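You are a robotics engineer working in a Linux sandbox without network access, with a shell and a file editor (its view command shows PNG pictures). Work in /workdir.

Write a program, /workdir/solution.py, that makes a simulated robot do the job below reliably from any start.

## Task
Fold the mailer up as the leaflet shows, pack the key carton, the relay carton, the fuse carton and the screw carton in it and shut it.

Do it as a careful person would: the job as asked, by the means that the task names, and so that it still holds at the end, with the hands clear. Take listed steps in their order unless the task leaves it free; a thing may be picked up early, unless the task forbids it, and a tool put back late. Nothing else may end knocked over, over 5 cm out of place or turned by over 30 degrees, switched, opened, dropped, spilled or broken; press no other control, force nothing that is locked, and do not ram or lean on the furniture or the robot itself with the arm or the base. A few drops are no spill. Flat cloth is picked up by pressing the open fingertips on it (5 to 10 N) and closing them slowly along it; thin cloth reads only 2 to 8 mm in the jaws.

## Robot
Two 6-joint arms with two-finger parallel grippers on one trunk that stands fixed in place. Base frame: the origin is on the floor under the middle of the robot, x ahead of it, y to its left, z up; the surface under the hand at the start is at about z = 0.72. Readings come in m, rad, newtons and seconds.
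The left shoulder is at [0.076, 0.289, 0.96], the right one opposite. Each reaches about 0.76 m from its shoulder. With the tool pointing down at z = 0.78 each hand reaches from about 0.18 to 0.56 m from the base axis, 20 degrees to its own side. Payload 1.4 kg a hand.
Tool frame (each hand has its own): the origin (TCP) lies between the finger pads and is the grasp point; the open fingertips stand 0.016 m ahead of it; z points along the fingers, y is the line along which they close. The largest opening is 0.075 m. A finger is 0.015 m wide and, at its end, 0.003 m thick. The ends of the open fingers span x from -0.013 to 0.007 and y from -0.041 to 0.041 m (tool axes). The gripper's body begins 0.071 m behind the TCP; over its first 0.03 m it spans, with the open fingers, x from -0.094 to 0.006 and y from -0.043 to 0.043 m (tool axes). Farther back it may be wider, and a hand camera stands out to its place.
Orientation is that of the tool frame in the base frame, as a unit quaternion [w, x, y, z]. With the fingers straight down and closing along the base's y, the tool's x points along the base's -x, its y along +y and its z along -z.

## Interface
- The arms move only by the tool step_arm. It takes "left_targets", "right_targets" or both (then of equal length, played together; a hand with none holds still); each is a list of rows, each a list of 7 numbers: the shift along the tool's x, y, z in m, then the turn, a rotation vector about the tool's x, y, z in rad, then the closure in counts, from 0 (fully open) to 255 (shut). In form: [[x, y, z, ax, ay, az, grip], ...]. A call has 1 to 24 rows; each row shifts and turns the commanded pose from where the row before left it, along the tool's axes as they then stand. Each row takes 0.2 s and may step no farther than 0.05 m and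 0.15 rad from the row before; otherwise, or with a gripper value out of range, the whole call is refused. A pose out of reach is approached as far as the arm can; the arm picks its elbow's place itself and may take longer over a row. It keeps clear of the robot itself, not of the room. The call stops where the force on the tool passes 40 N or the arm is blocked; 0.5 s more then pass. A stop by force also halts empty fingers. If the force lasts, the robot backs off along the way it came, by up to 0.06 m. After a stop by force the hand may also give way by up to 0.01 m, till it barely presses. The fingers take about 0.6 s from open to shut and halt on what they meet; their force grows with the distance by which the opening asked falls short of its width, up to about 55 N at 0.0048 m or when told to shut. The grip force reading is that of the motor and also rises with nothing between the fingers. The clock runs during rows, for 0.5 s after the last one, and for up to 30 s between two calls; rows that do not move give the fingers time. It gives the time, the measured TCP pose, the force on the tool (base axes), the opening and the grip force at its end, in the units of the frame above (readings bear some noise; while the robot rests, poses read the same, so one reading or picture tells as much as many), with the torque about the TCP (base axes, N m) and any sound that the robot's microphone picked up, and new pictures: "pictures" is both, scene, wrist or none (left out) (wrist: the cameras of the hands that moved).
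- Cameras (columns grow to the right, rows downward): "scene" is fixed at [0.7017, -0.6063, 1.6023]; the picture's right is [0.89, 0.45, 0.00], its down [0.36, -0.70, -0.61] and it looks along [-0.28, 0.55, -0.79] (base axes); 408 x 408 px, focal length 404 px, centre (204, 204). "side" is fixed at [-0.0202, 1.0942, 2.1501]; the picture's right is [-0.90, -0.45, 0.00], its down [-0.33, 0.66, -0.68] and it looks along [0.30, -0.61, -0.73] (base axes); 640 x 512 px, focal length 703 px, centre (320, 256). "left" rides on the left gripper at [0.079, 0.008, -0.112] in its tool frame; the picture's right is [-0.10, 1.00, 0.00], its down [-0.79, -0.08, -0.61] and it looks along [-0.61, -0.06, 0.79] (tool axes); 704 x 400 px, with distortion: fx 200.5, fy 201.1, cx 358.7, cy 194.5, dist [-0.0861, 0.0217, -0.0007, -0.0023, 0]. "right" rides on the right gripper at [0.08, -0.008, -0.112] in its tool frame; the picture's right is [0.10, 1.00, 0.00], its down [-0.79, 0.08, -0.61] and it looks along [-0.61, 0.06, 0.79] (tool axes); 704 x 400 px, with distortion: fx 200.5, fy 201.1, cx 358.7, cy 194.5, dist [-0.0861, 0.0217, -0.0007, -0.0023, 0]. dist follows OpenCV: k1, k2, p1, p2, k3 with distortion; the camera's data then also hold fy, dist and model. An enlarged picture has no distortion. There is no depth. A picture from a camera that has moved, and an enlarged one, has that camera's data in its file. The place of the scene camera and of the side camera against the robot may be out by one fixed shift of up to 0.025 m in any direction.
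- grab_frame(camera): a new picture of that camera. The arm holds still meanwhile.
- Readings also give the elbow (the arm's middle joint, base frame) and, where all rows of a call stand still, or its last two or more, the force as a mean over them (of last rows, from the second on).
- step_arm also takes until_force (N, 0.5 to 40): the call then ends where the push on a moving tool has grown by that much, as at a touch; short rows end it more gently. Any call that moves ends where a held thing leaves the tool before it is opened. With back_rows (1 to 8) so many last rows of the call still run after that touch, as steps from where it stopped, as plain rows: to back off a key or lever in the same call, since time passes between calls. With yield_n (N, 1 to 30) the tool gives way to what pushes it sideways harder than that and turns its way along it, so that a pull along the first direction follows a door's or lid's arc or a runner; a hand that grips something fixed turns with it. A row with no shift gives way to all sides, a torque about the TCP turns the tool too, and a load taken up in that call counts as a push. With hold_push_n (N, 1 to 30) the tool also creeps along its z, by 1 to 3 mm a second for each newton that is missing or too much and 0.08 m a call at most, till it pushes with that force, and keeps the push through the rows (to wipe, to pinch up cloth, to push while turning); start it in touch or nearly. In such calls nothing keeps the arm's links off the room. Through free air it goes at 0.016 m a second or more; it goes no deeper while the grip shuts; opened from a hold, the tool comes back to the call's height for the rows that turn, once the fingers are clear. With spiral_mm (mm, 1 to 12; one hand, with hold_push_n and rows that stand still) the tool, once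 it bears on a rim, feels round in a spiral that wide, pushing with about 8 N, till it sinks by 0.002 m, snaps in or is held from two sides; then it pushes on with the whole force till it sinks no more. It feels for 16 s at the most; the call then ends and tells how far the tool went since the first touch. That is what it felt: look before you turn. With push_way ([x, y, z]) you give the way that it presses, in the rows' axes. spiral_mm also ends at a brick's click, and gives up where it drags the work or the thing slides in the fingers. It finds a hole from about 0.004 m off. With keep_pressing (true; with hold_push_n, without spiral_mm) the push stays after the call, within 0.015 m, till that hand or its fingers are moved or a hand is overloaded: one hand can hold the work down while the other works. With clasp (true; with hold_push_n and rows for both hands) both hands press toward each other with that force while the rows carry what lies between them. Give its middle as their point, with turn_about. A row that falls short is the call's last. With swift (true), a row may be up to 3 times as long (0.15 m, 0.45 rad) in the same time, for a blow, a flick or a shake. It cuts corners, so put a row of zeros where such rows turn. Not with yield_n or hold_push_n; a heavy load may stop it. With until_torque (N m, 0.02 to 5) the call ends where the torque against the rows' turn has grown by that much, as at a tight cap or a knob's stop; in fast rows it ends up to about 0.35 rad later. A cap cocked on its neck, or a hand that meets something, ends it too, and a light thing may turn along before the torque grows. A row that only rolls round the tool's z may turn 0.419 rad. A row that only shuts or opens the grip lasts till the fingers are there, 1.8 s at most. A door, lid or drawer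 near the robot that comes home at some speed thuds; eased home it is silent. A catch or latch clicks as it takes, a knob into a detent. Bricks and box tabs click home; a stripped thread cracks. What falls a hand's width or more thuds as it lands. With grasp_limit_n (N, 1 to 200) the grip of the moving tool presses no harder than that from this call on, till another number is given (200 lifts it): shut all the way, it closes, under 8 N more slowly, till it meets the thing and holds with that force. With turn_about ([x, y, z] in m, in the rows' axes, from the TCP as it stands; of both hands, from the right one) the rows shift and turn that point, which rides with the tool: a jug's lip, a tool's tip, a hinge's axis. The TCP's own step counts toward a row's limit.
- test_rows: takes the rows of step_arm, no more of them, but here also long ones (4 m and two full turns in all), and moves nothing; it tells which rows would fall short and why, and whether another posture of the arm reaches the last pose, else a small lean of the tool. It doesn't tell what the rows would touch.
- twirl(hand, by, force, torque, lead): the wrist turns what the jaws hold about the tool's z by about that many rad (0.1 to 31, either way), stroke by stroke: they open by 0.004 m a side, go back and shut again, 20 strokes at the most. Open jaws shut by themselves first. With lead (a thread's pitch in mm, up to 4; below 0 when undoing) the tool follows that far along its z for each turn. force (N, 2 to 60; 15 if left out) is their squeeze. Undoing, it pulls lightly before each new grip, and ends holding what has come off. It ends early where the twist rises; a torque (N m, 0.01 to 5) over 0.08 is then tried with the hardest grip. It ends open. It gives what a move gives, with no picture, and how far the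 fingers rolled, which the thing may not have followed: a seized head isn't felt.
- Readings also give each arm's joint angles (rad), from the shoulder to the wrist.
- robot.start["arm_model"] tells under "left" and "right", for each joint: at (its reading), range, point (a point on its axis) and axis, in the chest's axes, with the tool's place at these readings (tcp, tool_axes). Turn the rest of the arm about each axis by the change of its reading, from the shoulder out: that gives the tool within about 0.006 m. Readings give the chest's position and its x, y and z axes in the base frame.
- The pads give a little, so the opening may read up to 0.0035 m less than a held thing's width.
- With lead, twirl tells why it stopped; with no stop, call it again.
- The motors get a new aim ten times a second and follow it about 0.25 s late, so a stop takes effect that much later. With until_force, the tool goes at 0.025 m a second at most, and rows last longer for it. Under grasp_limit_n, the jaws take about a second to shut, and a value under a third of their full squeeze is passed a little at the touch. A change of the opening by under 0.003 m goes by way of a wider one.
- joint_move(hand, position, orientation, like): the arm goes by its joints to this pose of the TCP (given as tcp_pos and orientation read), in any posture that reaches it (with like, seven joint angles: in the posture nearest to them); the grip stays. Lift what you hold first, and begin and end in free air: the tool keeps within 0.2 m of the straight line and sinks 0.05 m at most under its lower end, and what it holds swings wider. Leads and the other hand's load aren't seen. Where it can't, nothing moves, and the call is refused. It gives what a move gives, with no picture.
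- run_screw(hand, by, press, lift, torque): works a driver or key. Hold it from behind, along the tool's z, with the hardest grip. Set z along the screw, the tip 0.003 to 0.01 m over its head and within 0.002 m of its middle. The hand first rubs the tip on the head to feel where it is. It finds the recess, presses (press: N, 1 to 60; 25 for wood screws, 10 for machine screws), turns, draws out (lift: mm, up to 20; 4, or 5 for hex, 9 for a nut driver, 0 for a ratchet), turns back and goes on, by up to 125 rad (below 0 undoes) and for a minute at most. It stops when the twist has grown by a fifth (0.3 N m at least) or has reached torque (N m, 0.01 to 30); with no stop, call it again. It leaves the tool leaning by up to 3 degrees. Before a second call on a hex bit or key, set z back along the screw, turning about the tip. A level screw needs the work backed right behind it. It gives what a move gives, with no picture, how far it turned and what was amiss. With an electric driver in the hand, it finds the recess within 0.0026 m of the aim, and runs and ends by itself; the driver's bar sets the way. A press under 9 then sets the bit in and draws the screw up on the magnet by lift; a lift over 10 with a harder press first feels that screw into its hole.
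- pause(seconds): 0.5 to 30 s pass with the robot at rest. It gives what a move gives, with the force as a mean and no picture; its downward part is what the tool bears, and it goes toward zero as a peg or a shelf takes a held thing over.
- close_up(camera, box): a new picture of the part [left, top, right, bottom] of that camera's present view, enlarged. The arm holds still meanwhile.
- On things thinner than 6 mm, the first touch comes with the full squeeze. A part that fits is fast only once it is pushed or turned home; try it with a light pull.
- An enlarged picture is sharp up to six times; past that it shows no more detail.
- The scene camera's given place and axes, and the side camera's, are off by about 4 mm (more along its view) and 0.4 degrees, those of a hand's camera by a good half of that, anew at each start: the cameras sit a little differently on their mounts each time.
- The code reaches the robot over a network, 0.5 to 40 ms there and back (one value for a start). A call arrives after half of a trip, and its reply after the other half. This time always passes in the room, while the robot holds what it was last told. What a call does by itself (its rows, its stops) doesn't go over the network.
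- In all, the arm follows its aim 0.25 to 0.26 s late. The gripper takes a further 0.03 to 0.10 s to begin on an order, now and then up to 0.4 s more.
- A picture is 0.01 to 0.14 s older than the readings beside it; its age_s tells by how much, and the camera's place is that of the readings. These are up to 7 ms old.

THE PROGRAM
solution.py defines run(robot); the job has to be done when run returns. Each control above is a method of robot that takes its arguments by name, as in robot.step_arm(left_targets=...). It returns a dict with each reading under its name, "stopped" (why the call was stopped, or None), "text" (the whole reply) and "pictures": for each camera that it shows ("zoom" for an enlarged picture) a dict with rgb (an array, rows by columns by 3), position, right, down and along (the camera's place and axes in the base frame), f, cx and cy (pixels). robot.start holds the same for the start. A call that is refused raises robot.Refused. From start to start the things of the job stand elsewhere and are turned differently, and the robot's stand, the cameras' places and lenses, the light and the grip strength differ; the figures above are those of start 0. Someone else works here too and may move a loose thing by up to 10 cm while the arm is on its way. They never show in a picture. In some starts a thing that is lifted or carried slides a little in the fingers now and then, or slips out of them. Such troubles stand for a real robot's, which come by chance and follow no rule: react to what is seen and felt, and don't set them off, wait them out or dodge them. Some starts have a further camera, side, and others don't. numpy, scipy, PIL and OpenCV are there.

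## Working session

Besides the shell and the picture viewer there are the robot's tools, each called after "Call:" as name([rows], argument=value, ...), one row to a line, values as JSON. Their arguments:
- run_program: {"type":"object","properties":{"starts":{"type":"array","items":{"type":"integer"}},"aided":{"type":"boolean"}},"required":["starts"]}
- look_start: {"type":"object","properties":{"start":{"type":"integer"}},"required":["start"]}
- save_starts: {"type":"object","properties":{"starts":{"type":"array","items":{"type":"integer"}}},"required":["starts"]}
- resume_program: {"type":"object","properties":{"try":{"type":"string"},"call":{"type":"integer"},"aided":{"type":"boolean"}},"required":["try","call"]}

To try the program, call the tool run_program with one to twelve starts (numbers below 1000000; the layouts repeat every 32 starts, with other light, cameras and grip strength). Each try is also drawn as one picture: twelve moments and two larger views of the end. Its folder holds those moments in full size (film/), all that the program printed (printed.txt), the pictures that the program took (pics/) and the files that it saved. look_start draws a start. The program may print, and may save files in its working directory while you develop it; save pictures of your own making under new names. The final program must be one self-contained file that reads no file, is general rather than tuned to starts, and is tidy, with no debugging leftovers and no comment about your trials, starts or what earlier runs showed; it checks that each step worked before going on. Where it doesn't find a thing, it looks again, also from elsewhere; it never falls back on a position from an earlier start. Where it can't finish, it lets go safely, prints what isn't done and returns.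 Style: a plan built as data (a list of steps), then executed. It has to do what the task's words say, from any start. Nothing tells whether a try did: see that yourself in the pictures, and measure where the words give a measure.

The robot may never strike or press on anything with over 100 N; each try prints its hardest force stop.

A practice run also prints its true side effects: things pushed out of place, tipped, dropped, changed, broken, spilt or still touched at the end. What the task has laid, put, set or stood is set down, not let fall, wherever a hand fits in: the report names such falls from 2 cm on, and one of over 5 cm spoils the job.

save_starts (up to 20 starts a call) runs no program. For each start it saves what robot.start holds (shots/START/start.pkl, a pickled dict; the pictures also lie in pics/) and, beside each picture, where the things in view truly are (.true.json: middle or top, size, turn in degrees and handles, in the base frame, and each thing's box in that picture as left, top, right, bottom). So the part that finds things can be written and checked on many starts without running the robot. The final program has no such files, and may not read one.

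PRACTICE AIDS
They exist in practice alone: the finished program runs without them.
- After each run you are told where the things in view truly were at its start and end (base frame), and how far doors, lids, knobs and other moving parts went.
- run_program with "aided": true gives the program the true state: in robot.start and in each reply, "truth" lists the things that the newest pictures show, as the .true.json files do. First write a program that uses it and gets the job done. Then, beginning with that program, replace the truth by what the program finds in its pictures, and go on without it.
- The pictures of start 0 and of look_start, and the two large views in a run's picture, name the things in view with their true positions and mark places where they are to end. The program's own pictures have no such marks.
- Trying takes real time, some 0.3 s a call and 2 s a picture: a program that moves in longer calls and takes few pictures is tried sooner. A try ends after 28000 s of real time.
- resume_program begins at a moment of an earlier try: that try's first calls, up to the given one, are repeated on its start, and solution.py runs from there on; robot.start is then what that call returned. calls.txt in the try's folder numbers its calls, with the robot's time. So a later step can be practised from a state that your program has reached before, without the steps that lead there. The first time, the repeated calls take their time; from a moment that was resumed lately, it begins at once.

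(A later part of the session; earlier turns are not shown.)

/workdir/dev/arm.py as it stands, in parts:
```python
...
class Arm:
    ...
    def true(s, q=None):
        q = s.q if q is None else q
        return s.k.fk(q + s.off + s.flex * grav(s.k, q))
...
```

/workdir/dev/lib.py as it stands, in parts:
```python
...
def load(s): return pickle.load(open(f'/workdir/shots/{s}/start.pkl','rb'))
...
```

```bash
cd /workdir; cat dev/dry.py dev/pre.py dev/opt.py dev/t11.py dev/show.sh dev/mont.py dev/chk.py
```

```text
import sys; sys.path.insert(0,'/workdir/dev')
import ops, chk, io, contextlib
from ops import *
class Dry(X):
    """Plays ops without a robot; reports reach and clearance at the waypoints."""
    def __init__(s,x0=373,y0=-120,yaw=-91,start=28,full=True,ang=None):
        s.c=chk.C(x0,y0,yaw,start); s.arms=s.c.arms; s.M=s.c.M; s.ang=dict(ang or {}); s.fullcheck=full; s.worst=[]; s.dry=True; s.th={}; s.flat=list(NAMES)
        s.st={h:dict(p=np.array((a.side*150.,0,150)),R=N,tip=TIP,opening=75) for h,a in s.arms.items()}
        for h,a in s.arms.items(): a.aim=s.M@frame(s.st[h]['p'],N)@frame(-TIP)
    def p(s,*a): pass
    def zoom(s,*a,**k): pass
    def wz(s,*a,**k): pass
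    def pic(s,*a,**k): pass
    def go(s,L=None,R=None,tag='',**k):
        P={h:(p if isinstance(p,list) else [p]) for h,p in zip(HANDS,(L,R)) if p is not None}; n=max(map(len,P.values()))
        for i in range(n):
            for h,path in P.items():
                w=path[min(i,len(path)-1)]; t=s.st[h]; a=s.arms[h]
                if w['tip'] is not None:
                    t['p']=t['p']+t['R']@(np.array(w['tip'],float)-t['tip']); t['tip']=np.array(w['tip'],float)
                for key in('p','R','opening'):
                    if w[key] is not None: t[key]=np.array(w[key],float)
                s.ang.update(w.get('ang',{})); a.tip=t['tip']; a.aim=s.M@frame(t['p'],t['R'])@frame(-t['tip'])
                c=a.command(a.aim,s.M[:3,:3]@w['push']); room=a.reach(a.aim); rc=a.reach(c); cam=apply(c,(86,0,-117))
                plat=(cam[0]-190)/200 if 735<cam[2]<880 else 1
                s.worst.append((round(min(room,rc+.05,plat),2),tag,h[0],i,'plat' if plat<min(room,rc+.05) else ''))
            if s.fullcheck:
                b=io.StringIO()
                with contextlib.redirect_stdout(b): s.c.check(s.ang,*[(t['p'],t['R'],float(t['opening']),t['tip']) for t in(s.st['left'],s.st['right'])],tag=f'{tag}.{i}',draw=tag in getattr(s,'drawtags',()) and i==n-1)
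                o=b.getvalue().strip(); import re
                if re.search(r'[fb]:\w+=|MISS|\(j|bench|plat',re.sub(r'f:(fl|lo|li|lt|ro|ri|rt)=-?\d','',o)) or int(o.split('hands=')[1])<25: print(o)
        return True
    def report(s,n=4): return sorted(set(s.worst))[:n]
ops.fix=ops.meas=ops.follow=lambda *a,**k:None
from scipy.spatial import cKDTree
_PP={}
def panel_pts(ang,skip=('floor',)):
    out=[]
    for n,T in panel_frames(ang).items():
        if n in skip: continue
        if n not in _PP:
            O=np.array(PANELS[n][3],np.float32); g=np.mgrid[O[:,0].min():O[:,0].max()+1:5,O[:,1].min():O[:,1].max()+1:5].reshape(2,-1).T
            g=np.array([q for q in g if cv2.pointPolygonTest(O,tuple(map(float,q)),False)>=0]); e=EDGES[EDGES[:,0]==NAMES.index(n)][:,1:3]
            _PP[n]=np.c_[np.vstack([g,e]),np.full(len(g)+len(e),1.4)]
        P=apply(T,_PP[n]); out.append(P[P[:,2]>5])
    return np.vstack(out)
def hand_pts(c,h,p,R,gap,tip):
    a=c.arms[h]; T=frame(p,R)@frame(-np.array(tip,float)); q,miss=a.solve(c.M@T,a.at); f,b=chk.hand(gap)
    return np.vstack([apply(T,f),apply(T,b),apply(inv(c.M),chk.armpts(a,None,q))]),(a.room(q) if miss<1 else -1)
class Rec(Dry):
    """Records what one hand and the card sweep."""
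    def __init__(s,*a,h='right',tags=None,**k): Dry.__init__(s,*a,full=False,**k); s.h=h; s.card=[]; s.hand=[]; s.tags=tags
    def go(s,L=None,R=None,tag='',**k):
        path=R if s.h=='right' else L
        for w in ([] if path is None else path if isinstance(path,list) else [path]):
            Dry.go(s,**{'R' if s.h=='right' else 'L':w},tag=tag)
            if s.tags and tag not in s.tags: continue
            t=s.st[s.h]; s.card.append(panel_pts(s.ang)); s.hand.append(hand_pts(s.c,s.h,t['p'],t['R'],float(t['opening']),t['tip'])[0][::2])
        return True
def best_hold(x,h='left',box=((-90,20),(-50,45)),n=900,cost=lambda v:0,Ms=((365,-100,-90),(395,-40,-90))):
    card,hand=cKDTree(np.vstack(x.card)),cKDTree(np.vstack(x.hand)); cs=[chk.C(*m) for m in Ms]; rng=np.random.default_rng(0)
    lo=np.array([box[0][0],box[1][0],-45,-20,-20.]); hi=np.array([box[0][1],box[1][1],45,45,200.]); res=[]
    def ev(v):
        R=ori(*v[2:]); p=np.array((*v[:2],2)); P,room=hand_pts(cs[0],h,p,R,0,TIP); P=P[::2]
        room=min(room,*[c.arms[h].reach(c.M@frame(p,R)@frame(-TIP)) for c in cs[1:]])
        dc,dh=card.query(P,distance_upper_bound=60)[0].min(),hand.query(P,distance_upper_bound=90)[0].min(); cam=apply(cs[0].M@frame(p,R)@frame(-TIP),(86,0,-117))
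        tilt=np.degrees(np.arccos(-R[2,2]))
        return min(dc,dh-22,room*100-15,(cam[0]-205 if cam[2]<880 else 99),22)-.15*max(0,tilt-20)-cost(v),round(min(dc,60)),round(min(dh,90)),round(room,2),round(tilt)
    for i in range(n):
        v=rng.uniform(lo,hi) if i<n/3 else np.clip(res[rng.integers(4)][1]+rng.normal(size=5)*(6,6,4,4,12),lo,hi)
        res.append((ev(v),v)); res.sort(key=lambda r:-r[0][0])
    for r in res[:2]: print(np.round(r[0],2),np.round(r[1]))
"""Plays solution.py's moves offline from its resume state."""
import sys; sys.path.insert(0,'/workdir/dev')
import dry, ops, runpy
from dry import *
def key(n):
    n=n[7:]; return {'front wall':'front','back wall':'back','tuck flap':'tuck'}.get(n) or n.replace(' wall top',' top').replace(' wall','').replace('lid wing','wing')
last=[]
def fake(robot,f,n):
    st=pickle.load(open(glob.glob(f'/workdir/runs/{f}*/c{n}.st')[0],'rb')); M=st['M']
    d=Dry(M[0,3],M[1,3],yaw_of(M),st['start'],full='-q' not in sys.argv,ang={key(k):v['now'] for k,v in st['th'].items() if 'now' in v}); d.th=st['th']; d.flat=st.get('flat',NAMES); d.D=np.eye(4)
    for h,a in st['arms'].items():
        T=inv(M)@a.aim; d.st[h]=dict(p=apply(T,a.tip),R=T[:3,:3],tip=np.array(a.tip,float),opening=a.opening); b=d.arms[h]; b.aim=d.M@T; b.tip=a.tip; b.gap=a.gap
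    last.append(d); return d
Dry.tip=lambda s,h,T=None: s.st[h]['p'].copy()
Dry.call=lambda s,*a,**k: dict(text='',stopped=None)
ops.resume=fake; ops.anchor=lambda x:None
runpy.run_path('/workdir/solution.py')['run'](None)
print(last[0].report(5))
"""Finds smooth hand orientations along a list of contacts."""
import sys; sys.path.insert(0,'/workdir/dev')
from dry import *
def thin(P,st):
    _,i=np.unique(np.round(P/st),axis=0,return_index=True); return P[i]
def pts_of(ang,only=None,skip=()):
    out=[]
    for n,T in panel_frames(ang).items():
        if n in skip or (only and n not in only): continue
        if n not in dryPP: panel_pts({},skip=())
        out.append(apply(T,dryPP[n]))
    return np.vstack(out)
import dry; dryPP=dry._PP
def inside(n,Q):
    O=np.array(PANELS[n][3],float); A,B=O,np.roll(O,-1,0); e=B-A
    return ((((A[:,1]>Q[...,1,None])!=(B[:,1]>Q[...,1,None]))&(Q[...,0,None]<A[:,0]+(Q[...,1,None]-A[:,1])*e[:,0]/(e[:,1]+1e-12))).sum(-1)%2)==1
def plan(way,h='right',other=None,Ms=((380,-40,-90),(405,20,-90)),side=range(-20,61,10),front=range(-20,51,10),fin=range(-30,211,15),smooth=.012,extra=None,body=18):
    """way: dicts with ang, and panel+at(+face) or p; gap, tip, cost(contact point)"""
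    cs=[chk.C(*m) for m in Ms]; G=np.array([(a,b,c) for a in side for b in front for c in fin],float); Rs_=np.array([ori(*g) for g in G])
    ot=None if other is None else cKDTree(hand_pts(cs[0],'left' if h=='right' else 'right',*other)[0])
    nodes=[]
    for w in way:
        gap=w.get('gap',0); tip=np.array(w.get('tip',TIP),float); f,b=chk.hand(gap); f=thin(f,3.5)-tip; b=thin(b,14)-tip
        F,B=np.einsum('oij,pj->opi',Rs_,f),np.einsum('oij,pj->opi',Rs_,b); cost=np.zeros(len(G)); off=np.zeros(len(G)); cp=np.zeros((len(G),2))
        if 'panel' in w:
            n=w['panel']; T=panel_frames(w['ang'])[n]; face=w.get('face',-1); Q=F@T[:3,:3]+(*w['at'],0)
            ins=np.zeros(Q.shape[:2],bool)
            for m in [n]+list(w.get('also',())): ins|=inside(m,Q)
            depth=np.where(ins,-face*Q[...,2],-99); k=depth.argmax(1); off=depth.max(1); cp=Q[np.arange(len(G)),k,:2]
            P=apply(T,np.c_[np.tile(w['at'],(len(G),1)),1.4+face*(1.4+off)])
            if 'cost' in w: cost+=w['cost'](cp,off)
        else: P=np.tile(np.array(w['p'],float),(len(G),1))
        skip=[w.get('panel')]+list(w.get('also',()))+list(w.get('skip',()))
        rest=cKDTree(pts_of(w['ang'],skip=skip)); allp=cKDTree(pts_of(w['ang']))
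        far=np.linalg.norm(f,axis=1)>w.get('near',14); ff=(F[:,far][:,::3]+P[:,None]); bb=B+P[:,None]
        df=rest.query(ff,distance_upper_bound=12)[0].min(1).clip(0,12); db=allp.query(bb,distance_upper_bound=30)[0].min(1).clip(0,30)
        db=np.minimum(db,bb[...,2].min(1)); df=np.minimum(df,ff[...,2].min(1)+3)
        cost+=2*np.maximum(0,9-df)+np.maximum(0,body-db)+30*(db<6)+20*(df<3.5)
        if extra: cost+=extra(G,w)
        ok=np.argsort(cost)[:w.get('keep',260)]; info={}
        for i in ok:
            T=frame(P[i],Rs_[i])@frame(-tip); rooms=[]; plat=99; da=30; dh=99
            for j,c in enumerate(cs):
                a=c.arms[h]; q,miss=a.solve(c.M@T,a.at); rooms.append(a.room(q) if miss<1 else -.3); cam=apply(c.M@T,(86,0,-117))
                if cam[2]<900: plat=min(plat,cam[0]-200)
                W=apply(c.M,bb[i]); plat=min(plat,np.hypot(np.maximum(W[:,0]-160,0),np.maximum(W[:,2]-850,0)).min()-12)
                if j==0:
                    l=apply(inv(c.M),chk.armpts(a,None,q))[::3]; da=min(30,allp.query(l,distance_upper_bound=30)[0].min(),l[:,2].min())
                    if ot is not None: dh=min(99,ot.query(np.vstack([l,bb[i]]),distance_upper_bound=60)[0].min())
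            r=min(rooms); cost[i]+=60*max(0,.3-r)+100*(r<.05)+max(0,12-plat)*1.5+50*(plat<0)+max(0,body-da)+.5*max(0,50-dh)+30*(dh<25)
            info[i]=f'df{df[i]:.0f} db{db[i]:.0f} da{da:.0f} dh{dh:.0f} room{r:.2f} plat{plat:.0f} off{off[i]:.1f} at{ints(cp[i])} p{ints(P[i])}'
        nodes.append((ok,cost[ok],info,off))
    acc=nodes[0][1]; back=[]
    for (i0,_,_,_),(i1,c1,_,_) in zip(nodes,nodes[1:]):
        d=np.degrees(np.arccos(np.clip((np.einsum('aij,bij->ab',Rs_[i0],Rs_[i1])-1)/2,-1,1))); tot=acc[:,None]+smooth*d**2
        back.append(tot.argmin(0)); acc=tot.min(0)+c1
    k=acc.argmin(); path=[k]
    for b in back[::-1]: path.append(b[path[-1]])
    for w,(ok,c,info,off),k in zip(way,nodes,path[::-1]): print(w.get('tag',''),ints(G[ok[k]]),f'c{c[k]:.0f}',info[ok[k]])
    print('total',round(acc.min()))
def S(**k):
    a={}
    for n,v in k.items():
        n=n.replace('_',' ')
        if n in PANELS: a[n]=v
        else: a.update({f'{h} {n}':v for h in HANDS})
    return a
from opt import *
Ms=((385,-40,-90),(405,50,-90)); hold=((-140,-12,2),ori(-20,10,120),0,TIP)
def cost(sy):
    def f(cp,off):
        r,h=cp[:,0]-100,sy*cp[:,1]-61.5; return 12*np.maximum(h/np.maximum(r,1)-.45,0)+.25*np.maximum(off-6,0)+.2*np.maximum(44-r,0)
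    return f
if sys.argv[1]=='b':
  print('back ear')
  plan([dict(tag=e,ang=S(front=84,front_ear=-41,back=86,left_back_ear=-41,right_back_ear=e,wing=3),panel='right back ear',at=(147,61.5+19),cost=cost(1),skip=['right outer','floor'],keep=350) for e in(-45,-15,15,45,75,105,135,168)],Ms=Ms,other=hold,side=range(-20,61,10),front=range(-20,51,10),fin=range(-15,211,15),smooth=.008)
else:
  print('front ear')
  plan([dict(tag=e,ang=S(front=84,left_front_ear=-41,back=84,left_back_ear=-41,right_back_ear=86,right_front_ear=e,wing=3),panel='right front ear',at=(147,-61.5-19),cost=cost(-1),skip=['right outer','floor'],keep=350) for e in(-45,-15,15,45,75,105,135,168)],Ms=Ms,other=hold,side=range(-20,61,10),front=range(-30,41,10),fin=range(-15,211,15),smooth=.008)
#!/bin/bash
cd /workdir; n=$(ls runs | sort -n | tail -1 | cut -d_ -f1)
for r in runs/${n}_*; do echo "== $r"; cat $r/log.txt; grep -A12 Traceback $r/printed.txt | tail -8; done
[ -n "$1" ] && python3 dev/mont.py "$1" ${2:-3} ${3:-0.7} $(ls -d runs/${n}_start${4}* | head -1)
exit 0
import sys,glob,cv2,numpy as np,os
# usage: mont.py pattern cols scale [rundir]
pat=sys.argv[1]; cols=int(sys.argv[2]); sc=float(sys.argv[3])
run=sys.argv[4] if len(sys.argv)>4 else max(glob.glob('/workdir/runs/*'),key=lambda p:int(os.path.basename(p).split('_')[0]))
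fs=sum([sorted(glob.glob(run+'/'+p)) for p in pat.split(',')],[])
ims=[]
for f in fs:
    im=cv2.imread(f); im=(255*(im/255.)**0.8).astype(np.uint8); im=cv2.resize(im,None,fx=sc,fy=sc,interpolation=cv2.INTER_AREA if sc<1 else cv2.INTER_CUBIC)
    cv2.putText(im,os.path.basename(f)[:-4],(3,14),0,0.5,(0,255,255),1); ims.append(im)
hh=ims[0].shape[0]; ims=[cv2.resize(i,None,fx=min(1,ims[0].shape[1]*1.4/i.shape[1]),fy=min(1,ims[0].shape[1]*1.4/i.shape[1]),interpolation=cv2.INTER_AREA) for i in ims]
H=max(i.shape[0] for i in ims); W=max(i.shape[1] for i in ims)
o=np.zeros((H*((len(ims)+cols-1)//cols),W*cols,3),np.uint8)
for k,i in enumerate(ims): o[k//cols*H:k//cols*H+i.shape[0],k%cols*W:k%cols*W+i.shape[1]]=i
cv2.imwrite('/workdir/v/a.png',o); print(run,len(ims),o.shape)
import sys; sys.path.insert(0,'/workdir/dev')
from lib import *
from scipy.spatial import cKDTree
def boxpts(lo,hi,st=8):
    g=[np.linspace(a,b,max(2,int((b-a)/st)+1)) for a,b in zip(lo,hi)]
    P=np.stack(np.meshgrid(*g,indexing='ij'),-1).reshape(-1,3)
    return P[(np.isclose(P,lo)|np.isclose(P,hi)).any(1)]
def cyl(a,b,r,st=10):
    a,b=np.array(a,float),np.array(b,float); d=unit(b-a); u=unit(np.cross(d,(0.3,0.5,0.8))); v=np.cross(d,u)
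    return np.array([a+(b-a)*t+r*(u*cos(k)+v*sin(k)) for t in np.linspace(0,1,int(np.linalg.norm(b-a)/st)+2) for k in range(0,360,24)])
_F=[]
for z in np.arange(16,-60,-3.):
    xm=np.interp(-z,[-16,-6,6,25,38,47,50],[-5,-14,-23,-42,-56,-74,-94]); th=np.interp(-z,[-16,-4,8,55],[3,7,9,28])
    for x in np.linspace(6.5,xm,int((6.5-xm)/4)+2):
        for y in (0,th): _F.append((x,y,z))
_F=np.array(_F)
_B=np.vstack([boxpts((-94,-43,-83),(6,43,-60)),cyl((-44,0,-83),(-44,0,-150),29),boxpts((64,-24,-142),(108,24,-98)),boxpts((-15,-12,-135),(64,12,-120))])
def hand(gap): 
    f=_F+(0,gap/2,0); return np.vstack([f,f*(1,-1,1)]),_B
def armpts(a,T,q):
    _,A,P=a.chain(q+a.error(q))
    return np.vstack([cyl(P[5],P[4],32),cyl(P[4],P[3],34),cyl(P[3],P[2],32,20),cyl(P[4]-A[4]*35,P[4]+A[4]*35,30),cyl(P[3]-A[3]*38,P[3]+A[3]*38,30)])
def panel_dist(P,ang,skip=()):
    out={}
    for n,T in panel_frames(ang).items():
        if n in skip: continue
        Q=apply(inv(T),P); O=np.array(PANELS[n][3],float); A,B=O,np.roll(O,-1,0)
        d=Q[:,None,:2]-A; e=B-A; t=np.clip((d*e).sum(-1)/((e*e).sum(-1)+1e-9),0,1); dd=np.linalg.norm(d-t[...,None]*e,axis=-1).min(1)
        ins=((((A[:,1]>Q[:,1,None])!=(B[:,1]>Q[:,1,None]))&(Q[:,0,None]<A[:,0]+(Q[:,1,None]-A[:,1])*e[:,0]/(e[:,1]+1e-12))).sum(1)%2)==1
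        out[n]=np.hypot(np.where(ins,0,dd),Q[:,2]-1.4)-1.4
    return out
def ab(n): return {'floor':'fl','front':'F','back':'B'}.get(n) or (n if ' ' not in n else ''.join(w[0] for w in n.split()))
class C:
    def __init__(s,x0=385,y0=-60,yaw=-90,start=28):
        st=load(start); s.arms={h:Arm(st,h) for h in HANDS}; s.M=flat_frame(x0,y0,yaw); s.ims=[]
    def check(s,ang,L=None,R=None,tag='',draw=False,thr=12):
        """L,R=(p,R,gap,tip)"""
        o=tag+' '; pts={}
        for h,w in zip(HANDS,(L,R)):
            if w is None: continue
            p,Rm,gap,tip=w; a=s.arms[h]; T=frame(p,Rm)@frame(-np.array(tip,float)); q,miss=a.solve(s.M@T,a.at); f,b=hand(gap)
            f,b=apply(T,f),apply(T,b); l=apply(inv(s.M),armpts(a,None,q)); pts[h]=np.vstack([f,b,l]); room=a.room(q)
            k=np.argmin(np.minimum(q-a.range[:,0],a.range[:,1]-q))
            o+=f"| {h[0].upper()} room {room:.2f}{'(j%d)'%k if room<.15 else ''}{' MISS%.0f'%miss if miss>1 else ''} "
            far=np.linalg.norm(f-p,axis=1)>14
            for nm,P in(('f',f[far]),('b',np.vstack([b,l]))):
                for n,d in panel_dist(P,ang).items():
                    if d.min()<(thr if nm=='b' else 3): o+=f"{nm}:{ab(n)}={d.min():.0f} "
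            if b[:,2].min()<12: o+=f'bench={b[:,2].min():.0f} '
            W=apply(s.M,pts[h][:len(f)+len(b)+200]); d=np.hypot(np.maximum(W[:,0]-160,0),np.maximum(np.abs(W[:,2]-870)-20,0)).min()
            if d<25: o+=f'plat={d:.0f} '
        if len(pts)==2: o+=f"| hands={cKDTree(pts['left']).query(pts['right'])[0].min():.0f}"
        print(o)
        if draw: s.draw(ang,pts,tag)
    def draw(s,ang,pts,tag):
        row=[]
        for U in (np.array([[1,0,0],[0,-1,0]]),np.array([[1,0,0],[0,0,-1]]),np.array([[0,1,0],[0,0,-1]])):
            im=np.full((330,470,3),255,np.uint8); c=np.array([235,190 if U[1,1] else 310]); f=lambda P:(P@U.T*.85+c).round().astype(int)
            for h,P in pts.items():
                u=f(P); u=u[(u>=0).all(1)&(u<(470,330)).all(1)]; im[u[:,1],u[:,0]]=(0,0,255) if h=='left' else (220,0,0)
            for n,T in panel_frames(ang).items(): cv2.polylines(im,[f(apply(T,[(*v,1.4) for v in PANELS[n][3]])).astype(np.int32)],True,(0,130,0),1)
            cv2.putText(im,tag,(4,14),0,.45,(0,0,0)); row.append(im)
        s.ims+=row
    def show(s): grid(s.ims,3)
def both(**k): return {f'{h} {n.replace("_"," ")}':v for n,v in k.items() for h in HANDS}
if __name__=='__main__':
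    c=C(); a=c.arms['right']; T,A,P=a.chain(a.at); print(apply(inv(T),P)); print(A@T[:3,:3]); print(a.range, a.at, P)
```

```bash
cd /workdir; cat src/p4_see.py; sed -n 120,193p dev/ops_old.py; cat runs/060_start28/log.txt | tail -30
```

```text
# ---------------------------------------------------------------- pictures


class View:
    """A picture with its camera; `pose` is the camera's place in the base frame."""

    def __init__(self, picture, arm=None):
        self.arm, self.rgb = arm, picture['rgb']
        self.image = cv2.GaussianBlur(self.rgb.astype(np.float32), (0, 0), .6)
        self.focal = np.array([picture['f'], picture.get('fy', picture['f'])])
        self.centre = np.array([picture['cx'], picture['cy']]) - .5
        self.dist = picture.get('dist')
        if arm:
            self.q, self.gap, self.pose = arm.q, arm.gap, arm.pose() @ arm.mount
        else:
            axes = np.column_stack([picture['right'], picture['down'], picture['along']])
            self.pose = frame(np.array(picture['position']) * 1e3, Rotation.from_matrix(axes).as_matrix())

    def project(self, P):
        """Pixels of points given in the camera's frame."""
        x, y = np.moveaxis(np.clip(P[..., :2] / np.maximum(P[..., 2:], 1), -3, 3), -1, 0)
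        if self.dist is not None:
            k1, k2, p1, p2 = self.dist[:4]
            r = x * x + y * y
            s = 1 + k1 * r + k2 * r * r
            x, y = x * s + 2 * p1 * x * y + p2 * (r + 2 * x * x), y * s + p1 * (r + 2 * y * y) + 2 * p2 * x * y
        return np.stack([x, y], -1) * self.focal + self.centre

    def holds(self, P, border=3):
        u = self.project(P)
        return (P[..., 2] > 20) & (u > border).all(-1) & (u < np.array(self.rgb.shape[1::-1]) - 1 - border).all(-1)

    def sample(self, u):
        flat = u.reshape(-1, 2).astype(np.float32)
        padded = np.vstack([flat, np.zeros((-len(flat) % 256 + 256, 2), np.float32)]).reshape(-1, 256, 2)
        values = cv2.remap(self.image, padded, None, cv2.INTER_LINEAR, borderMode=cv2.BORDER_REPLICATE)
        return values.reshape(-1, 3)[:len(flat)].reshape(*u.shape[:-1], 3)

    def outline(self, P, D):
        """Pixels and picture normals of edge points P with directions D, in the camera's frame."""
        u = self.project(P)
        t = unit(self.project(P + D * .1) - u)
        return u, np.stack([-t[..., 1], t[..., 0]], -1)


def warmth(rgb):
    """Above 0 on card, below 0 on the bench."""
    return (rgb[..., 0] - rgb[..., 2]) / (rgb.sum(-1) + 30)


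def is_card(rgb):
    r, g, b = np.moveaxis(rgb, -1, 0)
    return (warmth(rgb) > .07) & (g - b > .25 * (r - b)) & (g - b < .85 * (r - b))


def find_blank(views, near=None):
    """Match the blank's shape to the card and bench colours of the views, laid out on the bench."""
    cell, half = (5, 64) if near is None else (3, 106)
    centre, span = (np.array([400, -80]), 70) if near is None else (near[:2, 3], 22)
    grid = np.moveaxis(np.mgrid[-span - half:span + half + 1, -span - half:span + half + 1], 0, -1) * cell + centre
    points = np.dstack([grid, np.full(grid.shape[:2], BENCH + CARD)])
    votes = np.zeros(grid.shape[:2], np.float32)
    for view in views:
        P = apply(inv(view.pose), points)
        rgb = view.sample(view.project(P))
        votes += view.holds(P) * (is_card(rgb) * 1. - (warmth(rgb) < -.06))
    best = []
    for yaw in np.arange(-180, 180, 3) if near is None else yaw_of(near) + np.arange(-18, 19, 1.5):
        shape = np.zeros((2 * half + 1,) * 2, np.uint8)
        for panel in PANELS.values():
            corners = np.array(panel[3]) @ turn((0, 0, 1), yaw)[:2, :2].T / cell + half
            cv2.fillPoly(shape, [np.round(corners[:, ::-1] * 16).astype(np.int32)], 1, shift=4)
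        rim = cv2.dilate(shape, np.ones((int(50 / cell) | 1,) * 2)) - shape
        score = cv2.matchTemplate(np.clip(votes, -1, 1), shape - rim.astype(np.float32), cv2.TM_CCORR) / shape.sum()
        i, j = np.unravel_index(score.argmax(), score.shape)
        best.append((score[i, j], *(centre + (np.array([i, j]) - span) * cell), yaw))
    score, x, y, yaw = max(best)
    return flat_frame(x, y, yaw), score


def fit_flat(view, place, panels=NAMES):
    """The flat blank's pose in the camera's frame, its information matrix and the number of edge points found."""
    cut = EDGES[(EDGES[:, 5] == 0) & np.isin(EDGES[:, 0], [NAMES.index(n) for n in panels])]
    P, D = np.c_[cut[:, 1:3], np.full(len(cut), CARD)], np.c_[cut[:, 3:5], np.zeros(len(cut))]
    T = inv(view.pose) @ place
    for radius in (20, 14, 10, 6, 4, 3, 2, 2):
        u, n = view.outline(apply(T, P), D @ T[:3, :3].T)
        s = np.arange(-radius - 3, radius + 3.01, .5)
        v = view.sample(u[:, None] + n[:, None] * s[:, None])
        drop = v[:, 4:-8, 0] - v[:, 8:-4, 0]
        edge = is_card(v[:, 2:-10]) & ((warmth(v[:, 12:]) < -.05) | (radius < 5) & (v[:, 9:-3, 0] < .6 * v[:, 2:-10, 0]))
        score = drop * edge * np.exp(-.35 * (s[6:-6] / radius) ** 2)
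        k, rows = score.argmax(1), np.arange(len(P))
        found = (score[rows, k] > 15) & (k > 0) & (k < score.shape[1] - 1) & view.holds(apply(T, P))
        if found.sum() < 40:
            return T, np.zeros((6, 6)), 0
        k = np.clip(k, 1, score.shape[1] - 2)
        a, b, c = drop[rows, k - 1], drop[rows, k], drop[rows, k + 1]
        target = (u * n).sum(1) + s[6:-6][k] + .5 * np.clip(.5 * (a - c) / (a - 2 * b + c - 1e-6), -1, 1)

        def miss(A):
            return ((view.project(apply(A, P)) * n).sum(1) - target)[found]
        for _ in range(3):
            r = miss(T)
            J = np.stack([(miss(twist(e * 1e-4) @ T) - r) * 1e4 for e in np.eye(6)], 1)
            weight = 1 / (1 + (r / max(.5, radius / 3)) ** 2)
            info = J.T @ (J * weight[:, None])
            T = twist(-np.linalg.solve(info + np.diag([1e-2] * 3 + [1e2] * 3), J.T @ (weight * r))) @ T
    return T, info, int((np.abs(r) < .7).sum())


FINGER_OUTLINE = np.array([(3, 9.1, -8), (3, 7, 4), (3, 3.6, 22), (3, 0, 16), (-4.7, 0, 16), (-14, 0, 6), (-23, 0, -6)])


def sight_fingers(view):
    """How far the camera sits from its nominal place on the hand, from the outline of the open fingers."""
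    t = (np.arange(5)[:, None, None] + .5) / 5
    steps = np.diff(FINGER_OUTLINE, axis=0)
    P, D = (FINGER_OUTLINE[:-1] + t * steps + (0, OPEN / 2, 0)).reshape(-1, 3), np.tile(steps, (5, 1))
    P, D = np.vstack([P, P * (1, -1, 1)]), unit(np.vstack([D, D * (-1, 1, -1)]))
    T = inv(view.arm.nominal_mount)

    def outline(shift):
        return view.outline(apply(T, P - shift), D @ T[:3, :3].T)
    u, n = outline(np.zeros(3))
    shifts = np.mgrid[-13:14, -13:14].reshape(2, -1).T
    inside, outside = (view.sample(u + shifts[:, None] + k * n) for k in (-1.5, 1.5))
    score = np.minimum(np.linalg.norm(outside - inside, axis=-1), 60) - 2 * np.maximum(np.ptp(inside, axis=-1) - 20, 0)
    target = u + np.repeat(shifts[score.reshape(len(shifts), 2, -1).sum(2).argmax(0)], len(P) // 2, 0)
    shift = least_squares(lambda d: (outline(d)[0] - target).ravel(), np.zeros(3)).x
    s = np.arange(-2.5, 2.51, .1)
    for _ in range(2):
        u, n = outline(shift)
        line = u[:, None] + n[:, None] * s[:, None]
        contrast = np.linalg.norm(view.sample(line + .7 * n[:, None]) - view.sample(line - .7 * n[:, None]), axis=-1)
        target, found = (u * n).sum(1) + s[contrast.argmax(1)], contrast.max(1) > 15
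        shift = least_squares(lambda d: ((outline(d)[0] * n).sum(1) - target) * found, shift, loss='cauchy', f_scale=.5).x
    return shift


def calibrate(arms, sights, place):
    """Fit both arms' joint offsets, gains and camera mounts, and the blank's place, to sights of the flat blank."""
    fingers = {h: np.median([sight_fingers(v) for v, _, _ in sights if v.arm is arms[h]], 0) for h in HANDS}
    floor = np.diag(np.r_[[.4] * 3, [.002] * 3] ** 2)
    terms = [(v, T, v.arm.gravity(v.q), np.linalg.cholesky(np.linalg.inv(np.linalg.inv(info) + floor)).T) for v, T, info in sights]
    spread = np.r_[[.1] * 6, [.015] * 6, [.4] * 3, [.004] * 3]

    rest = {h: (arm.jacobian(arm.at)[1], arm.gravity(arm.at)) for h, arm in arms.items()}

    def unpack(x):
        sets = {}
        for h, p in zip(HANDS, x[3:].reshape(2, -1) * spread):
            nominal = arms[h].nominal_mount
            sets[h] = p[:6], p[6:12], frame(nominal[:3, 3] + fingers[h] + p[12:15], nominal[:3, :3]) @ twist(np.r_[0, 0, 0, p[15:]])
        return place @ flat_frame(*x[:3], z=0), sets

    def misses(x):
        M, sets = unpack(x)
        out = [x[3:], x[:3] / (20, 20, 5)]
        for h, (J, load) in rest.items():
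            out.append(J @ (sets[h][0] + FLEX * load) / (4, 6, 3, .04, .04, .04))
        for view, T, load, root in terms:
            offset, gain, mount = sets[view.arm.hand]
            out.append(root @ untwist(inv(view.arm.chain(view.q + offset + gain * (view.q - view.arm.at) + FLEX * load)[0] @ mount) @ M @ inv(T)))
        return np.concatenate(out)
    fit = least_squares(misses, np.zeros(39), loss='soft_l1', f_scale=2, max_nfev=15)
    place, sets = unpack(fit.x)
    for h in HANDS:
        arms[h].offset, arms[h].gain, arms[h].mount = sets[h]
    return place, np.sqrt(np.mean(fit.fun[51:] ** 2))

    T=panel_frames({'right outer':90,'right top':t,'right inner':i})['right inner']
    return to(apply(T,(173.2+r,-12,0)),ori(side,28),push=T[:3,2]*f+T[:3,0]*drag,opening=gap,tip=(1,gap/2,16))
def e3(t,i,r,f=2.5,gap=0,side=0,drag=0,off=0):
    T=panel_frames({'right outer':90,'right top':t,'right inner':i})['right inner']
    return to(apply(T,(173.2+r,-12,-off)),ori(side,28),push=T[:3,2]*f+T[:3,0]*drag,opening=gap,tip=(1,gap/2,16))
def TM(x): m=x.th['mailer']; return flat_frame(*np.array(m['centre'][:2])*1e3,m['yaw'])
def anchor(x): x.D=x.M@inv(TM(x))
def follow(x): x.M=x.D@TM(x)
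def here(x,s): return x.tip(HN[s],x.arms[HN[s]].aim)*(s,1,1)
def front_wall(x,s,tag='a'):
    A(x,s,to((50,-60,100),leaning(0,0,180)),to((-190,20,130),N),tag='to')
    pinch(x,s,(40,-53),-90,leaning(0,0,180),end=-36,near=34)
    A(x,s,to((60,-134,40),leaning(12,90,180),tip=(1,37.5,16)),holdpath((-65,25),leaning(32,15,90)),tag='hold',wait=2)
    A(x,s,to((60,-130,4),speed=8),tag='low'); pic(x,s,tag+'0')
    def arc(a,f=3.5,rad=0,lean=12):
        P=np.array([-63*cos(a)+2,63*sin(a)-12]) if a<=90 else np.array([-50*cos(a)-1.4*sin(a),1.4+50*sin(a)-1.4*cos(a)])
        return to((60,-61.5+P[0],P[1]),push=(0,f*sin(a)+rad*cos(a),f*cos(a)-rad*sin(a)))
    A(x,s,[arc(15,0,5),arc(25,3,4),arc(35,3,3),arc(45,3.5,2),arc(55),arc(65)],speed=5,tag='65')
    A(x,s,[arc(a,I(a,(90,170),(4,8))) for a in(80,90,105,120,135,150,165,176)],speed=8,tag='176',wait=2); pic(x,s,tag+'1')
    A(x,s,[arc(a,0) for a in(160,140,120,100,80)]+[to((60,-95,49)),to((60,-95,110))],speed=15,tag='back'); pic(x,s,tag+'2')
def back_wall(x,s,tag='b'):
    A(x,s,[to((150,-20,140),N,tip=TIP),to((150,100,120),leaning(25,90,90))],unhold(x,-s*-1)+[to((-130,0,130),ori(-15))],tag='off')
    pinch(x,s,(82,197),0,leaning(25,90,90),tx=6,end=-28)
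    A(x,s,to((165,190,50),Rw(0),tip=(1,-39,16),opening=75),holdpath((-88,-36),ori(-30,10,0)),tag='hold',wait=2)
    A(x,s,[to((165,190,30)),to((160,190,3),speed=6)],tag='down',wait=2)
    A(x,s,[to((97,190,3),push=(-1,0,0),speed=3)],tag='in')
    def b(th,f=1.5,X=97): return to(on('back',(X,190,-2),back=th),Rw(th*.55,55+th/10,min(0,-20+th/5)),push=(0,-f*sin(th),f*cos(th)))
    A(x,s,[b(a) for a in(10,20,30,45,60,75,90,100)],speed=12,tag='100'); x.zoom(tag+'0',(0,60,60),80)
    A(x,s,[b(a,0) for a in(90,75,60,45,38)]+[to(on('back',(190,190,-8),back=38))],speed=25,tag='back'); x.zoom(tag+'1',(0,60,60),80)
def ears(x,s,wb,wf,tag):
    back_ear(x,s,wb,tag+'b'); front_ear(x,s,wf,tag+'f')
def fix(x,s,tag=''):
    v=x.look(HN[s])[0]; T,info,n=fit_flat(v,x.M); M=v.pose@T; d=untwist(inv(x.M)@M); tip=x.tip(HN[s])
    x.p('    fix',tag,n,'at tip',np.round(apply(inv(x.M)@M,tip)-tip,1),np.round(np.degrees(d[3:]),1),x.angles()); 
    if n>80: x.M=M
    x.save()
def pinch(x,s,p,out,R0,tx=1,end=-25,near=36.5,help=6,P=11,slow=.02):
    R=lambda t: turn((-sin(out),cos(out),0),t)@R0
    sy=np.sign(R0[:2,1]@[cos(out),sin(out)]); u=np.array([cos(out),sin(out),0]); D=np.array((0,0,-22.)); M=x.M
    A(x,s,to((*p,45),R(3),opening=75,tip=(tx,-39*sy,16)),tag='over',wait=2); fix(x,s)
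    q=np.array((*p,2.))+u*14-(0,0,1)
    A(x,s,[to(q+(0,0,7),R(4.5),tip=(tx,-25*sy,16),speed=10),to(q,push=(0,0,-2),speed=3),to(q,push=(0,0,-2)),to(q,push=D)],tag='press',wait=2)
    A(x,s,to(q,push=D-u*help/2,opening=0),tag='pinch',wait=1,grasp_limit_n=P)
    t=(tx,-near*sy,16)
    A(x,s,to((*p,2),R(-3),push=D-u*help,tip=t),spin=slow,tag='roll')
    A(x,s,to((*p,2),R(end),push=D-u*help,tip=t),spin=.04,tag='roll')
    A(x,s,to((*p,3),push=(0,0,-10),opening=75),tag='open',wait=3,grasp_limit_n=200)
    A(x,s,[to(np.array((*p,20))+u*3,speed=12),to((*p,60),R(0))],tag='up'); x.M=M
def meas(x,s,tag=''):
    a=x.arms[HN[s]]; v=x.look(HN[s])[0]; T,info,n=fit_flat(v,x.M); H=inv(T)@inv(a.mount); g=a.gap/2
    x.p('    meas',tag,n,np.round(apply(H,[(1,-g,16),(1,g,16)]),1).tolist(),'model',np.round(apply(inv(x.M)@a.pose(),[(1,-g,16),(1,g,16)]),1).tolist(),x.angles())
def pinch(x,s,p,out,R0,tx=1,end=-25,near=36.5,help=7,P=11,slow=.025,tilt=2.6,F=21):
    R=lambda t: turn((-sin(out),cos(out),0),t)@R0
    sy=np.sign(R0[:2,1]@[cos(out),sin(out)]); u=np.array([cos(out),sin(out),0]); D=np.array((0,0,-F))-u*help; M=x.M
    A(x,s,to((*p,35),R(tilt),opening=75,tip=(tx,-39*sy,16)),tag='over',wait=2); fix(x,s)
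    A(x,s,[to((*p,9),speed=10),to((*p,2.5),push=(0,0,-1),speed=3),to((*p,2.5),push=(0,0,-5)),to((*p,2),push=(0,0,-12)),to((*p,2),push=D)],tag='press',wait=2); meas(x,s)
    A(x,s,to((*p,2),push=D,opening=0),tag='pinch',wait=1,grasp_limit_n=P); meas(x,s)
    t=(tx,-near*sy,16)
    A(x,s,to((*p,2),R(-3),push=D,tip=t),spin=slow,tag='roll')
    A(x,s,to((*p,2),R(end),push=D,tip=t),spin=.04,tag='roll')
    A(x,s,to((*p,3),push=(0,0,-10),opening=75),tag='open',wait=3,grasp_limit_n=200)
    A(x,s,[to(np.array((*p,20))+u*3,speed=12),to((*p,60),R(0))],tag='up'); x.M=M
def pinch(x,s,p,out,R0,tx=1,end=-25,near=36.5,help=6,P=11,tilt=1.6,F=20,gap=75):
    """p: where the near finger's inner face goes"""
    R=lambda t: turn((-sin(out),cos(out),0),t)@R0
    sy=np.sign(R0[:2,1]@[cos(out),sin(out)]); u=np.array([cos(out),sin(out),0]); D=np.array((0,0,-F))-u*help; M=x.M; p=np.array(p)-1.5*u[:2]
    A(x,s,to((*p,35),R(tilt),opening=gap,tip=(tx,-(gap/2+1.5)*sy,16)),tag='over',wait=2); fix(x,s)
    A(x,s,[to((*p,9),speed=10),to((*p,2.5),push=(0,0,-1),speed=3),to((*p,2.5),push=(0,0,-5)),to((*p,2),push=(0,0,-12)),to((*p,2),push=D)],tag='press',wait=2); meas(x,s)
    A(x,s,to((*p,2),push=D,opening=0),tag='pinch',wait=1,grasp_limit_n=P); meas(x,s)
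    t=(tx,-(near+(gap-75)/2)*sy,16)
    A(x,s,to((*p,2),R(-.5),push=D,tip=t),spin=.006,tag='roll')
    A(x,s,to((*p,2),R(end),push=D,tip=t),spin=.04,tag='roll')
    A(x,s,to((*p,3),push=(0,0,-10),opening=75),tag='open',wait=3,grasp_limit_n=200)
    A(x,s,[to(np.array((*p,20))+u*3,speed=12),to((*p,60),R(0))],tag='up'); x.M=M
#50 back R[190,180,47] e[0,-2,0] F[-2,-2,0] 
    b1 B=25 F=85 lfe=-37 rlw=15 M[-3,0,1],1,0
#53 hold L[-182,-15,2] e[-2,0,0] F[0,-1,23] R[174,202,34] e[-1,-1,-1] F[-1,-2,1] 
#54 under R[104,205,32] e[14,2,-3] F[5,2,-1] 
#55 95 R[80,53,127] e[5,-2,-4] F[2,5,0] 
    c0 B=95 lbe=-4 lfe=-36 liw=1 low=3 lid=4 rlw=16 row=-1 M[-3,-1,12],1,5
#57 134 R[84,30,97] e[12,-1,-5] F[4,5,0] 
#58 134 R[66,14,69] e[-4,-10,-3] F[1,1,2] 
#59 134 R[65,20,57] e[-2,-6,-1] F[1,1,2] 
#60 134 R[64,20,47] e[-1,-7,1] F[0,0,5] 
    c1 B=136 lbe=-1 lfe=-36 liw=1 lwt=-1 lid=2 rbe=-1 rlw=15 M[-3,-1,2],1,0
#62 press R[59,13,35] e[-6,-1,6] F[0,3,22] 
#63 dwell R[60,11,31] e[-5,-2,2] F[0,3,21] 
#64 dwell R[63,9,28] e[-2,-5,-1] F[-1,4,20] 
#65 dwell R[67,6,22] e[2,-7,-7] F[0,4,18] 
    c2 B=161 lfe=-36 liw=1 lwt=-1 lid=-12 rbe=-71 rlw=10 M[-3,-1,1],1,0
#68 back R[190,94,123] e[0,-1,-2] F[-1,-2,0] 
    c3 lbe=-36 lfe=-36 liw=1 lwt=-1 rbe=-36 rlw=11 M[-3,-1,2],1,0
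#70 pre R[111,111,16] e[0,-2,-2] F[-1,-2,0] 
    db0 B=94 lbe=-36 lfe=-36 liw=1 lwt=-1 rbe=-36 rlw=11 M[-3,0,2],1,0
#73 in R[55,58,24] e[0,2,2] F[2,-2,3] 
    db1 B=80 lfe=-36 liw=1 rbe=172 rlw=11 M[-3,0,2],1,0
#75 back R[198,-2,98] e[-2,-2,-2] F[0,0,-1] 
    db2 lbe=-36 lfe=-36 liw=1 rbe=90 rlw=11 M[-3,0,2],1,0
#77 pre R[121,-108,17] e[0,-4,-1] F[0,-1,1] 
    df0 F=81 lbe=-36 lfe=-36 liw=1 rfe=-36 M[-3,0,2],1,0
#80 in R[57,-57,22] e[1,-2,-1] F[1,0,0] 
    df1 F=79 lbe=-36 lfe=-36 liw=1 low=-1 rbe=90 rfe=172 M[-3,0,2],1,0
#83 back R[198,-2,99] e[-2,-2,-1] F[-1,-1,1] 
    df2 lbe=-36 lfe=-36 liw=1 low=-1 rfe=91 rlw=11 M[-3,0,2],1,0
```

```bash
cd /workdir; ls runs/060_start28 | head -30; ls runs/060_start28/film; sed -n 60,120p dev/ops_old.py; python3 - <<'E'
import json,glob
for f in glob.glob('/workdir/shots/28/pics/*scene*.true.json'):
    for t in json.load(open(f))['things']: print(t)
E
```

```text
a0.png
a1.png
a2.png
b0.png
b1.png
c0.png
c1.png
c2.png
c22.st
c23.st
c24.st
c25.st
c26.st
c27.st
c28.st
c29.st
c3.png
c30.st
c31.st
c32.st
c33.st
c34.st
c35.st
c36.st
c37.st
c38.st
c39.st
c40.st
c41.st
c42.st
00_34s.png
01_47s.png
02_53s.png
03_66s.png
04_81s.png
05_88s.png
06_101s.png
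07_107s.png
08_121s.png
09_143s.png
10_154s.png
11_168s.png
def Rw(rho,lean=55,hd=-20): return turn((1,0,0),rho)@turn((0,0,1),hd)@turn((0,1,0),lean)@N
I=np.interp
def pic(x,s,name,box=(200,40,520,280)): x.wz(name,HN[s],box)
def back_ear(x,s,w0,tag='b'):
    def ear(e,f=1.5,r=38,h=33):
        T=panel_frames({'back':w0+15*cos(e)*(e>=0)*(f>0)*(1 if e<90 else 1.4),'right back ear':e})['right back ear']
        p=apply(T,(100+r,61.5+h,-4)); p[2]=max(p[2],12)
        return to(p,ori(I(e,(30,90,155),(50,40,0)),I(e,(30,90,155),(0,25,35))),push=T[:3,2]*f,tip=TIP,opening=0)
    p=ear(-20,0)['p']
    A(x,s,[to((180,p[1]-10,70),ori(50,5),tip=TIP,opening=0),to((175,p[1],p[2]),speed=15),to(p,speed=5)],tag='pre'); pic(x,s,tag+'0')
    A(x,s,[ear(e) for e in(0,25,50,70,90,110,130,150,165)],speed=8,tag='165'); pic(x,s,tag+'1')
    A(x,s,[ear(e,0) for e in(130,105,80,60)]+[to((140,20,100))],speed=15,tag='back'); pic(x,s,tag+'2')
def front_ear(x,s,w0,tag='f'):
    def ear(e,f=1.5,off=5):
        T=panel_frames({'front':w0+12*cos(e)*(f>0),'right front ear':e})['right front ear']
        return to(apply(T,(136,-61.5-36,-off)),leaning(0,0,np.clip(e,35,100)),push=T[:3,2]*f,tip=TIP,opening=0)
    p=ear(0,0,35)['p']
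    A(x,s,[to((p[0],p[1],100),leaning(0,0,35),tip=TIP,opening=0),to(p,speed=15)],tag='pre'); pic(x,s,tag+'0')
    A(x,s,[ear(e) for e in(0,25,50,70,90,110,130,150,165)],speed=8,tag='165'); pic(x,s,tag+'1')
    A(x,s,[ear(e,0) for e in(130,105,80,60)]+[to((135,-20,100))],speed=15,tag='back'); pic(x,s,tag+'2')
def nudge_front(x,s,w):
    P=lambda a,f=0: to(on('front',(80,-61.5-46,-5),front=a),leaning(0,0,35),push=(0,f,0),tip=TIP,opening=0)
    p=P(w-20)['p']
    A(x,s,[to((p[0],p[1],95),leaning(0,0,35)),to(p,speed=15),P(w),P(80,1),P(92,3)],speed=6,tag='nudge',wait=2)
    A(x,s,[P(75),P(60),to((110,-95,100),speed=20)],speed=10,tag='off')
def ear_grip(x,s,w,rel=35,tag='g'):
    def P(a,up=0,f=0,**k):
        R=ori(0,rel-(90-a)); p=on('right back ear',(140,96.5,1.4),back=a,right_back_ear=90)
        return to(p-R[:,2]*up,R,push=(0,0,-f),tip=(0,0,0),**k)
    A(x,s,[P(w,70,opening=50),P(w,0,speed=12)],tag='over',wait=2); pic(x,s,tag+'0')
    A(x,s,P(w,0,opening=0),tag='grip',grasp_limit_n=200,wait=3)
    A(x,s,[P(a,0,I(a,(w,70),(1,4))) for a in np.linspace(w,90,7)]+[P(91,0,15)],speed=8,spin=.08,tag='pull',wait=2); pic(x,s,tag+'1')
def ear_grip(x,s,w,tag='g'):
    def P(a,up=0,f=0,**k):
        R=ori(0,I(a,(w,90),(10,33))); p=on('right back ear',(136,94.5,1.4),back=a,right_back_ear=90)
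        return to(p-R[:,2]*up,R,push=np.array((0,-f,0))*(a<88)+(0,0,-15*(a>90)-f*(a>60)),tip=(0,0,8),**k)
    A(x,s,P(w,70,opening=50),holdpath((-65,-33),leaning(12,15,0),z=110),tag='over',wait=2)
    A(x,s,P(w,0,speed=12),tag='over',wait=2); pic(x,s,tag+'0')
    A(x,s,P(w,0,opening=0),tag='grip',grasp_limit_n=14,wait=2)
    A(x,s,[P(a,0,I(a,(w,70),(1,3))) for a in np.linspace(w,90,7)]+[P(91)],speed=8,spin=.08,tag='pull',wait=2); pic(x,s,tag+'1')
    A(x,s,P(91),unhold(x,s,110)+[to((-200,-30,110),N)],grasp_limit_n=200,tag='firm')
def earP(a,phi,up=0,f=0,**k):
    R=ori(0,phi); p=on('right back ear',(138,94.5,1.4),back=a,right_back_ear=90)
    return to(p-R[:,2]*up,R,push=(0,0,-f),tip=(0,0,8),**k)
def ear_take(x,s,w,phi):
    A(x,s,[earP(w,phi+12,65,opening=45),earP(w,phi,0,speed=12)],tag='over',wait=2)
    A(x,s,earP(w,phi,opening=0),tag='grip',wait=2)
def ear_turn(x,s,w,w1,phi,f=4):
    A(x,s,[earP(a,phi+a-w,0,f) for a in np.linspace(w,w1,5)],speed=8,spin=.06,tag='turn',wait=2)
def e1(a,r,f=1.2,P=1): 
    T=panel_frames({'right outer':a})['right outer']
    return to(apply(T,(103.2+r,-12,-3)),ori(I(a,(10,90),(50,20)),I(a,(0,60),(15,28))),push=T[:3,2]*f-T[:3,0]*P)
def raise_side(x,s):
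    A(x,s,[to((255,-12,70),ori(50,15),opening=0,tip=TIP),to((248,-12,15)),to((246,-12,2),speed=5),to((224,-12,2),push=(-1,0,0),speed=3)],tag='edge')
    A(x,s,[e1(a,r) for a,r in((8,121),(20,119),(35,117))],speed=10,tag='35')
    A(x,s,[e1(a,115) for a in(50,65,80,92)],speed=15,tag='92')
def e2(a,r=46,f=2.5,gap=0,side=None):
    T=panel_frames({'right outer':90,'right top':a/2,'right inner':a/2})['right inner']
    return to(apply(T,(173.2+r,-12,0)),ori(I(a,(0,90,140),(20,15,0)) if side is None else side,28),push=T[:3,2]*f,opening=gap,tip=(1,gap/2+I(a,(60,110),(3,0)),16))
def e3(t,i,r,f=2.5,gap=0,side=0,drag=0):
    T=panel_frames({'right outer':90,'right top':t,'right inner':i})['right inner']
{'name': 'mailer', 'centre': [0.373, -0.12, 0.721], 'size': [0.206, 0.123, 0.003], 'yaw': -91.0, 'tilt': 0, 'foot_top_z': [0.72, 0.723], 'box': [176, 128, 232, 186]}
{'name': 'key carton', 'centre': [0.305, 0.154, 0.728], 'size': [0.138, 0.024, 0.016], 'yaw': -101.0, 'tilt': 0, 'foot_top_z': [0.72, 0.736], 'box': [245, 205, 259, 256]}
{'name': 'mailer inside', 'top': [0.377, -0.12, 0.723], 'size': [0.162, 0.096], 'yaw': -91.0}
{'name': 'relay carton', 'centre': [0.5, 0.094, 0.73], 'size': [0.05, 0.036, 0.021], 'yaw': -6.0, 'tilt': 0, 'foot_top_z': [0.72, 0.741], 'box': [156, 212, 178, 230]}
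{'name': 'fuse carton', 'centre': [0.466, -0.332, 0.728], 'size': [0.042, 0.03, 0.016], 'yaw': -17.0, 'tilt': 0, 'foot_top_z': [0.72, 0.736], 'box': [152, 104, 167, 115]}
{'name': 'screw carton', 'centre': [0.334, -0.416, 0.728], 'size': [0.046, 0.034, 0.016], 'yaw': -169.0, 'tilt': 0, 'foot_top_z': [0.72, 0.736], 'box': [189, 82, 206, 95]}
{'name': 'mailer left front ear', 'centre': [0.283, 0.009, 0.721], 'handles': [[0.288, 0.031, 0.721]], 'moves': 'turns', 'axis': [1.0, -0.02, 0.0], 'pivot': [0.281, -0.019, 0.721], 'now': -0.0, 'shut_open': [90.0, 0.0], 'box': [233, 175, 256, 195]}
{'name': 'mailer left outer wall', 'centre': [0.375, 0.015, 0.721], 'moves': 'turns', 'axis': [1.0, -0.02, 0.0], 'pivot': [0.375, -0.017, 0.721], 'now': 0.0, 'shut_open': [90.0, 0.0], 'box': [185, 179, 238, 204]}
{'name': 'mailer left wall top', 'centre': [0.376, 0.05, 0.721], 'moves': 'turns', 'axis': [1.0, -0.02, 0.0], 'pivot': [0.376, 0.046, 0.721], 'now': 0.0, 'shut_open': [90.0, 0.0], 'box': [190, 197, 236, 205]}
{'name': 'mailer right front ear', 'centre': [0.28, -0.246, 0.721], 'handles': [[0.283, -0.268, 0.721]], 'moves': 'turns', 'axis': [-1.0, 0.02, 0.0], 'pivot': [0.278, -0.218, 0.721], 'now': -0.0, 'shut_open': [90.0, 0.0], 'box': [215, 114, 237, 128]}
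{'name': 'mailer front wall', 'centre': [0.28, -0.119, 0.721], 'moves': 'turns', 'axis': [0.02, 1.0, 0.0], 'pivot': [0.312, -0.119, 0.721], 'now': 0.0, 'shut_open': [90.0, 0.0], 'box': [217, 126, 255, 179]}
{'name': 'mailer right outer wall', 'centre': [0.371, -0.255, 0.721], 'moves': 'turns', 'axis': [-1.0, 0.02, 0.0], 'pivot': [0.372, -0.223, 0.721], 'now': 0.0, 'shut_open': [90.0, 0.0], 'box': [172, 114, 217, 133]}
{'name': 'mailer left inner wall', 'centre': [0.376, 0.084, 0.721], 'handles': [[0.377, 0.107, 0.721]], 'moves': 'turns', 'axis': [1.0, -0.02, 0.0], 'pivot': [0.376, 0.053, 0.721], 'now': 0.0, 'shut_open': [90.0, 0.0], 'box': [191, 199, 241, 226]}
{'name': 'mailer right wall top', 'centre': [0.371, -0.29, 0.721], 'moves': 'turns', 'axis': [-1.0, 0.02, 0.0], 'pivot': [0.371, -0.286, 0.721], 'now': 0.0, 'shut_open': [90.0, 0.0], 'box': [173, 113, 212, 118]}
{'name': 'mailer right inner wall', 'centre': [0.37, -0.324, 0.721], 'handles': [[0.37, -0.347, 0.721]], 'moves': 'turns', 'axis': [-1.0, 0.02, 0.0], 'pivot': [0.371, -0.293, 0.721], 'now': 0.0, 'shut_open': [90.0, 0.0], 'box': [172, 101, 211, 117]}
{'name': 'mailer right back ear', 'centre': [0.463, -0.249, 0.721], 'handles': [[0.459, -0.271, 0.721]], 'moves': 'turns', 'axis': [-1.0, 0.02, 0.0], 'pivot': [0.465, -0.221, 0.721], 'now': 0.0, 'shut_open': [90.0, 0.0], 'box': [154, 121, 174, 136]}
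```

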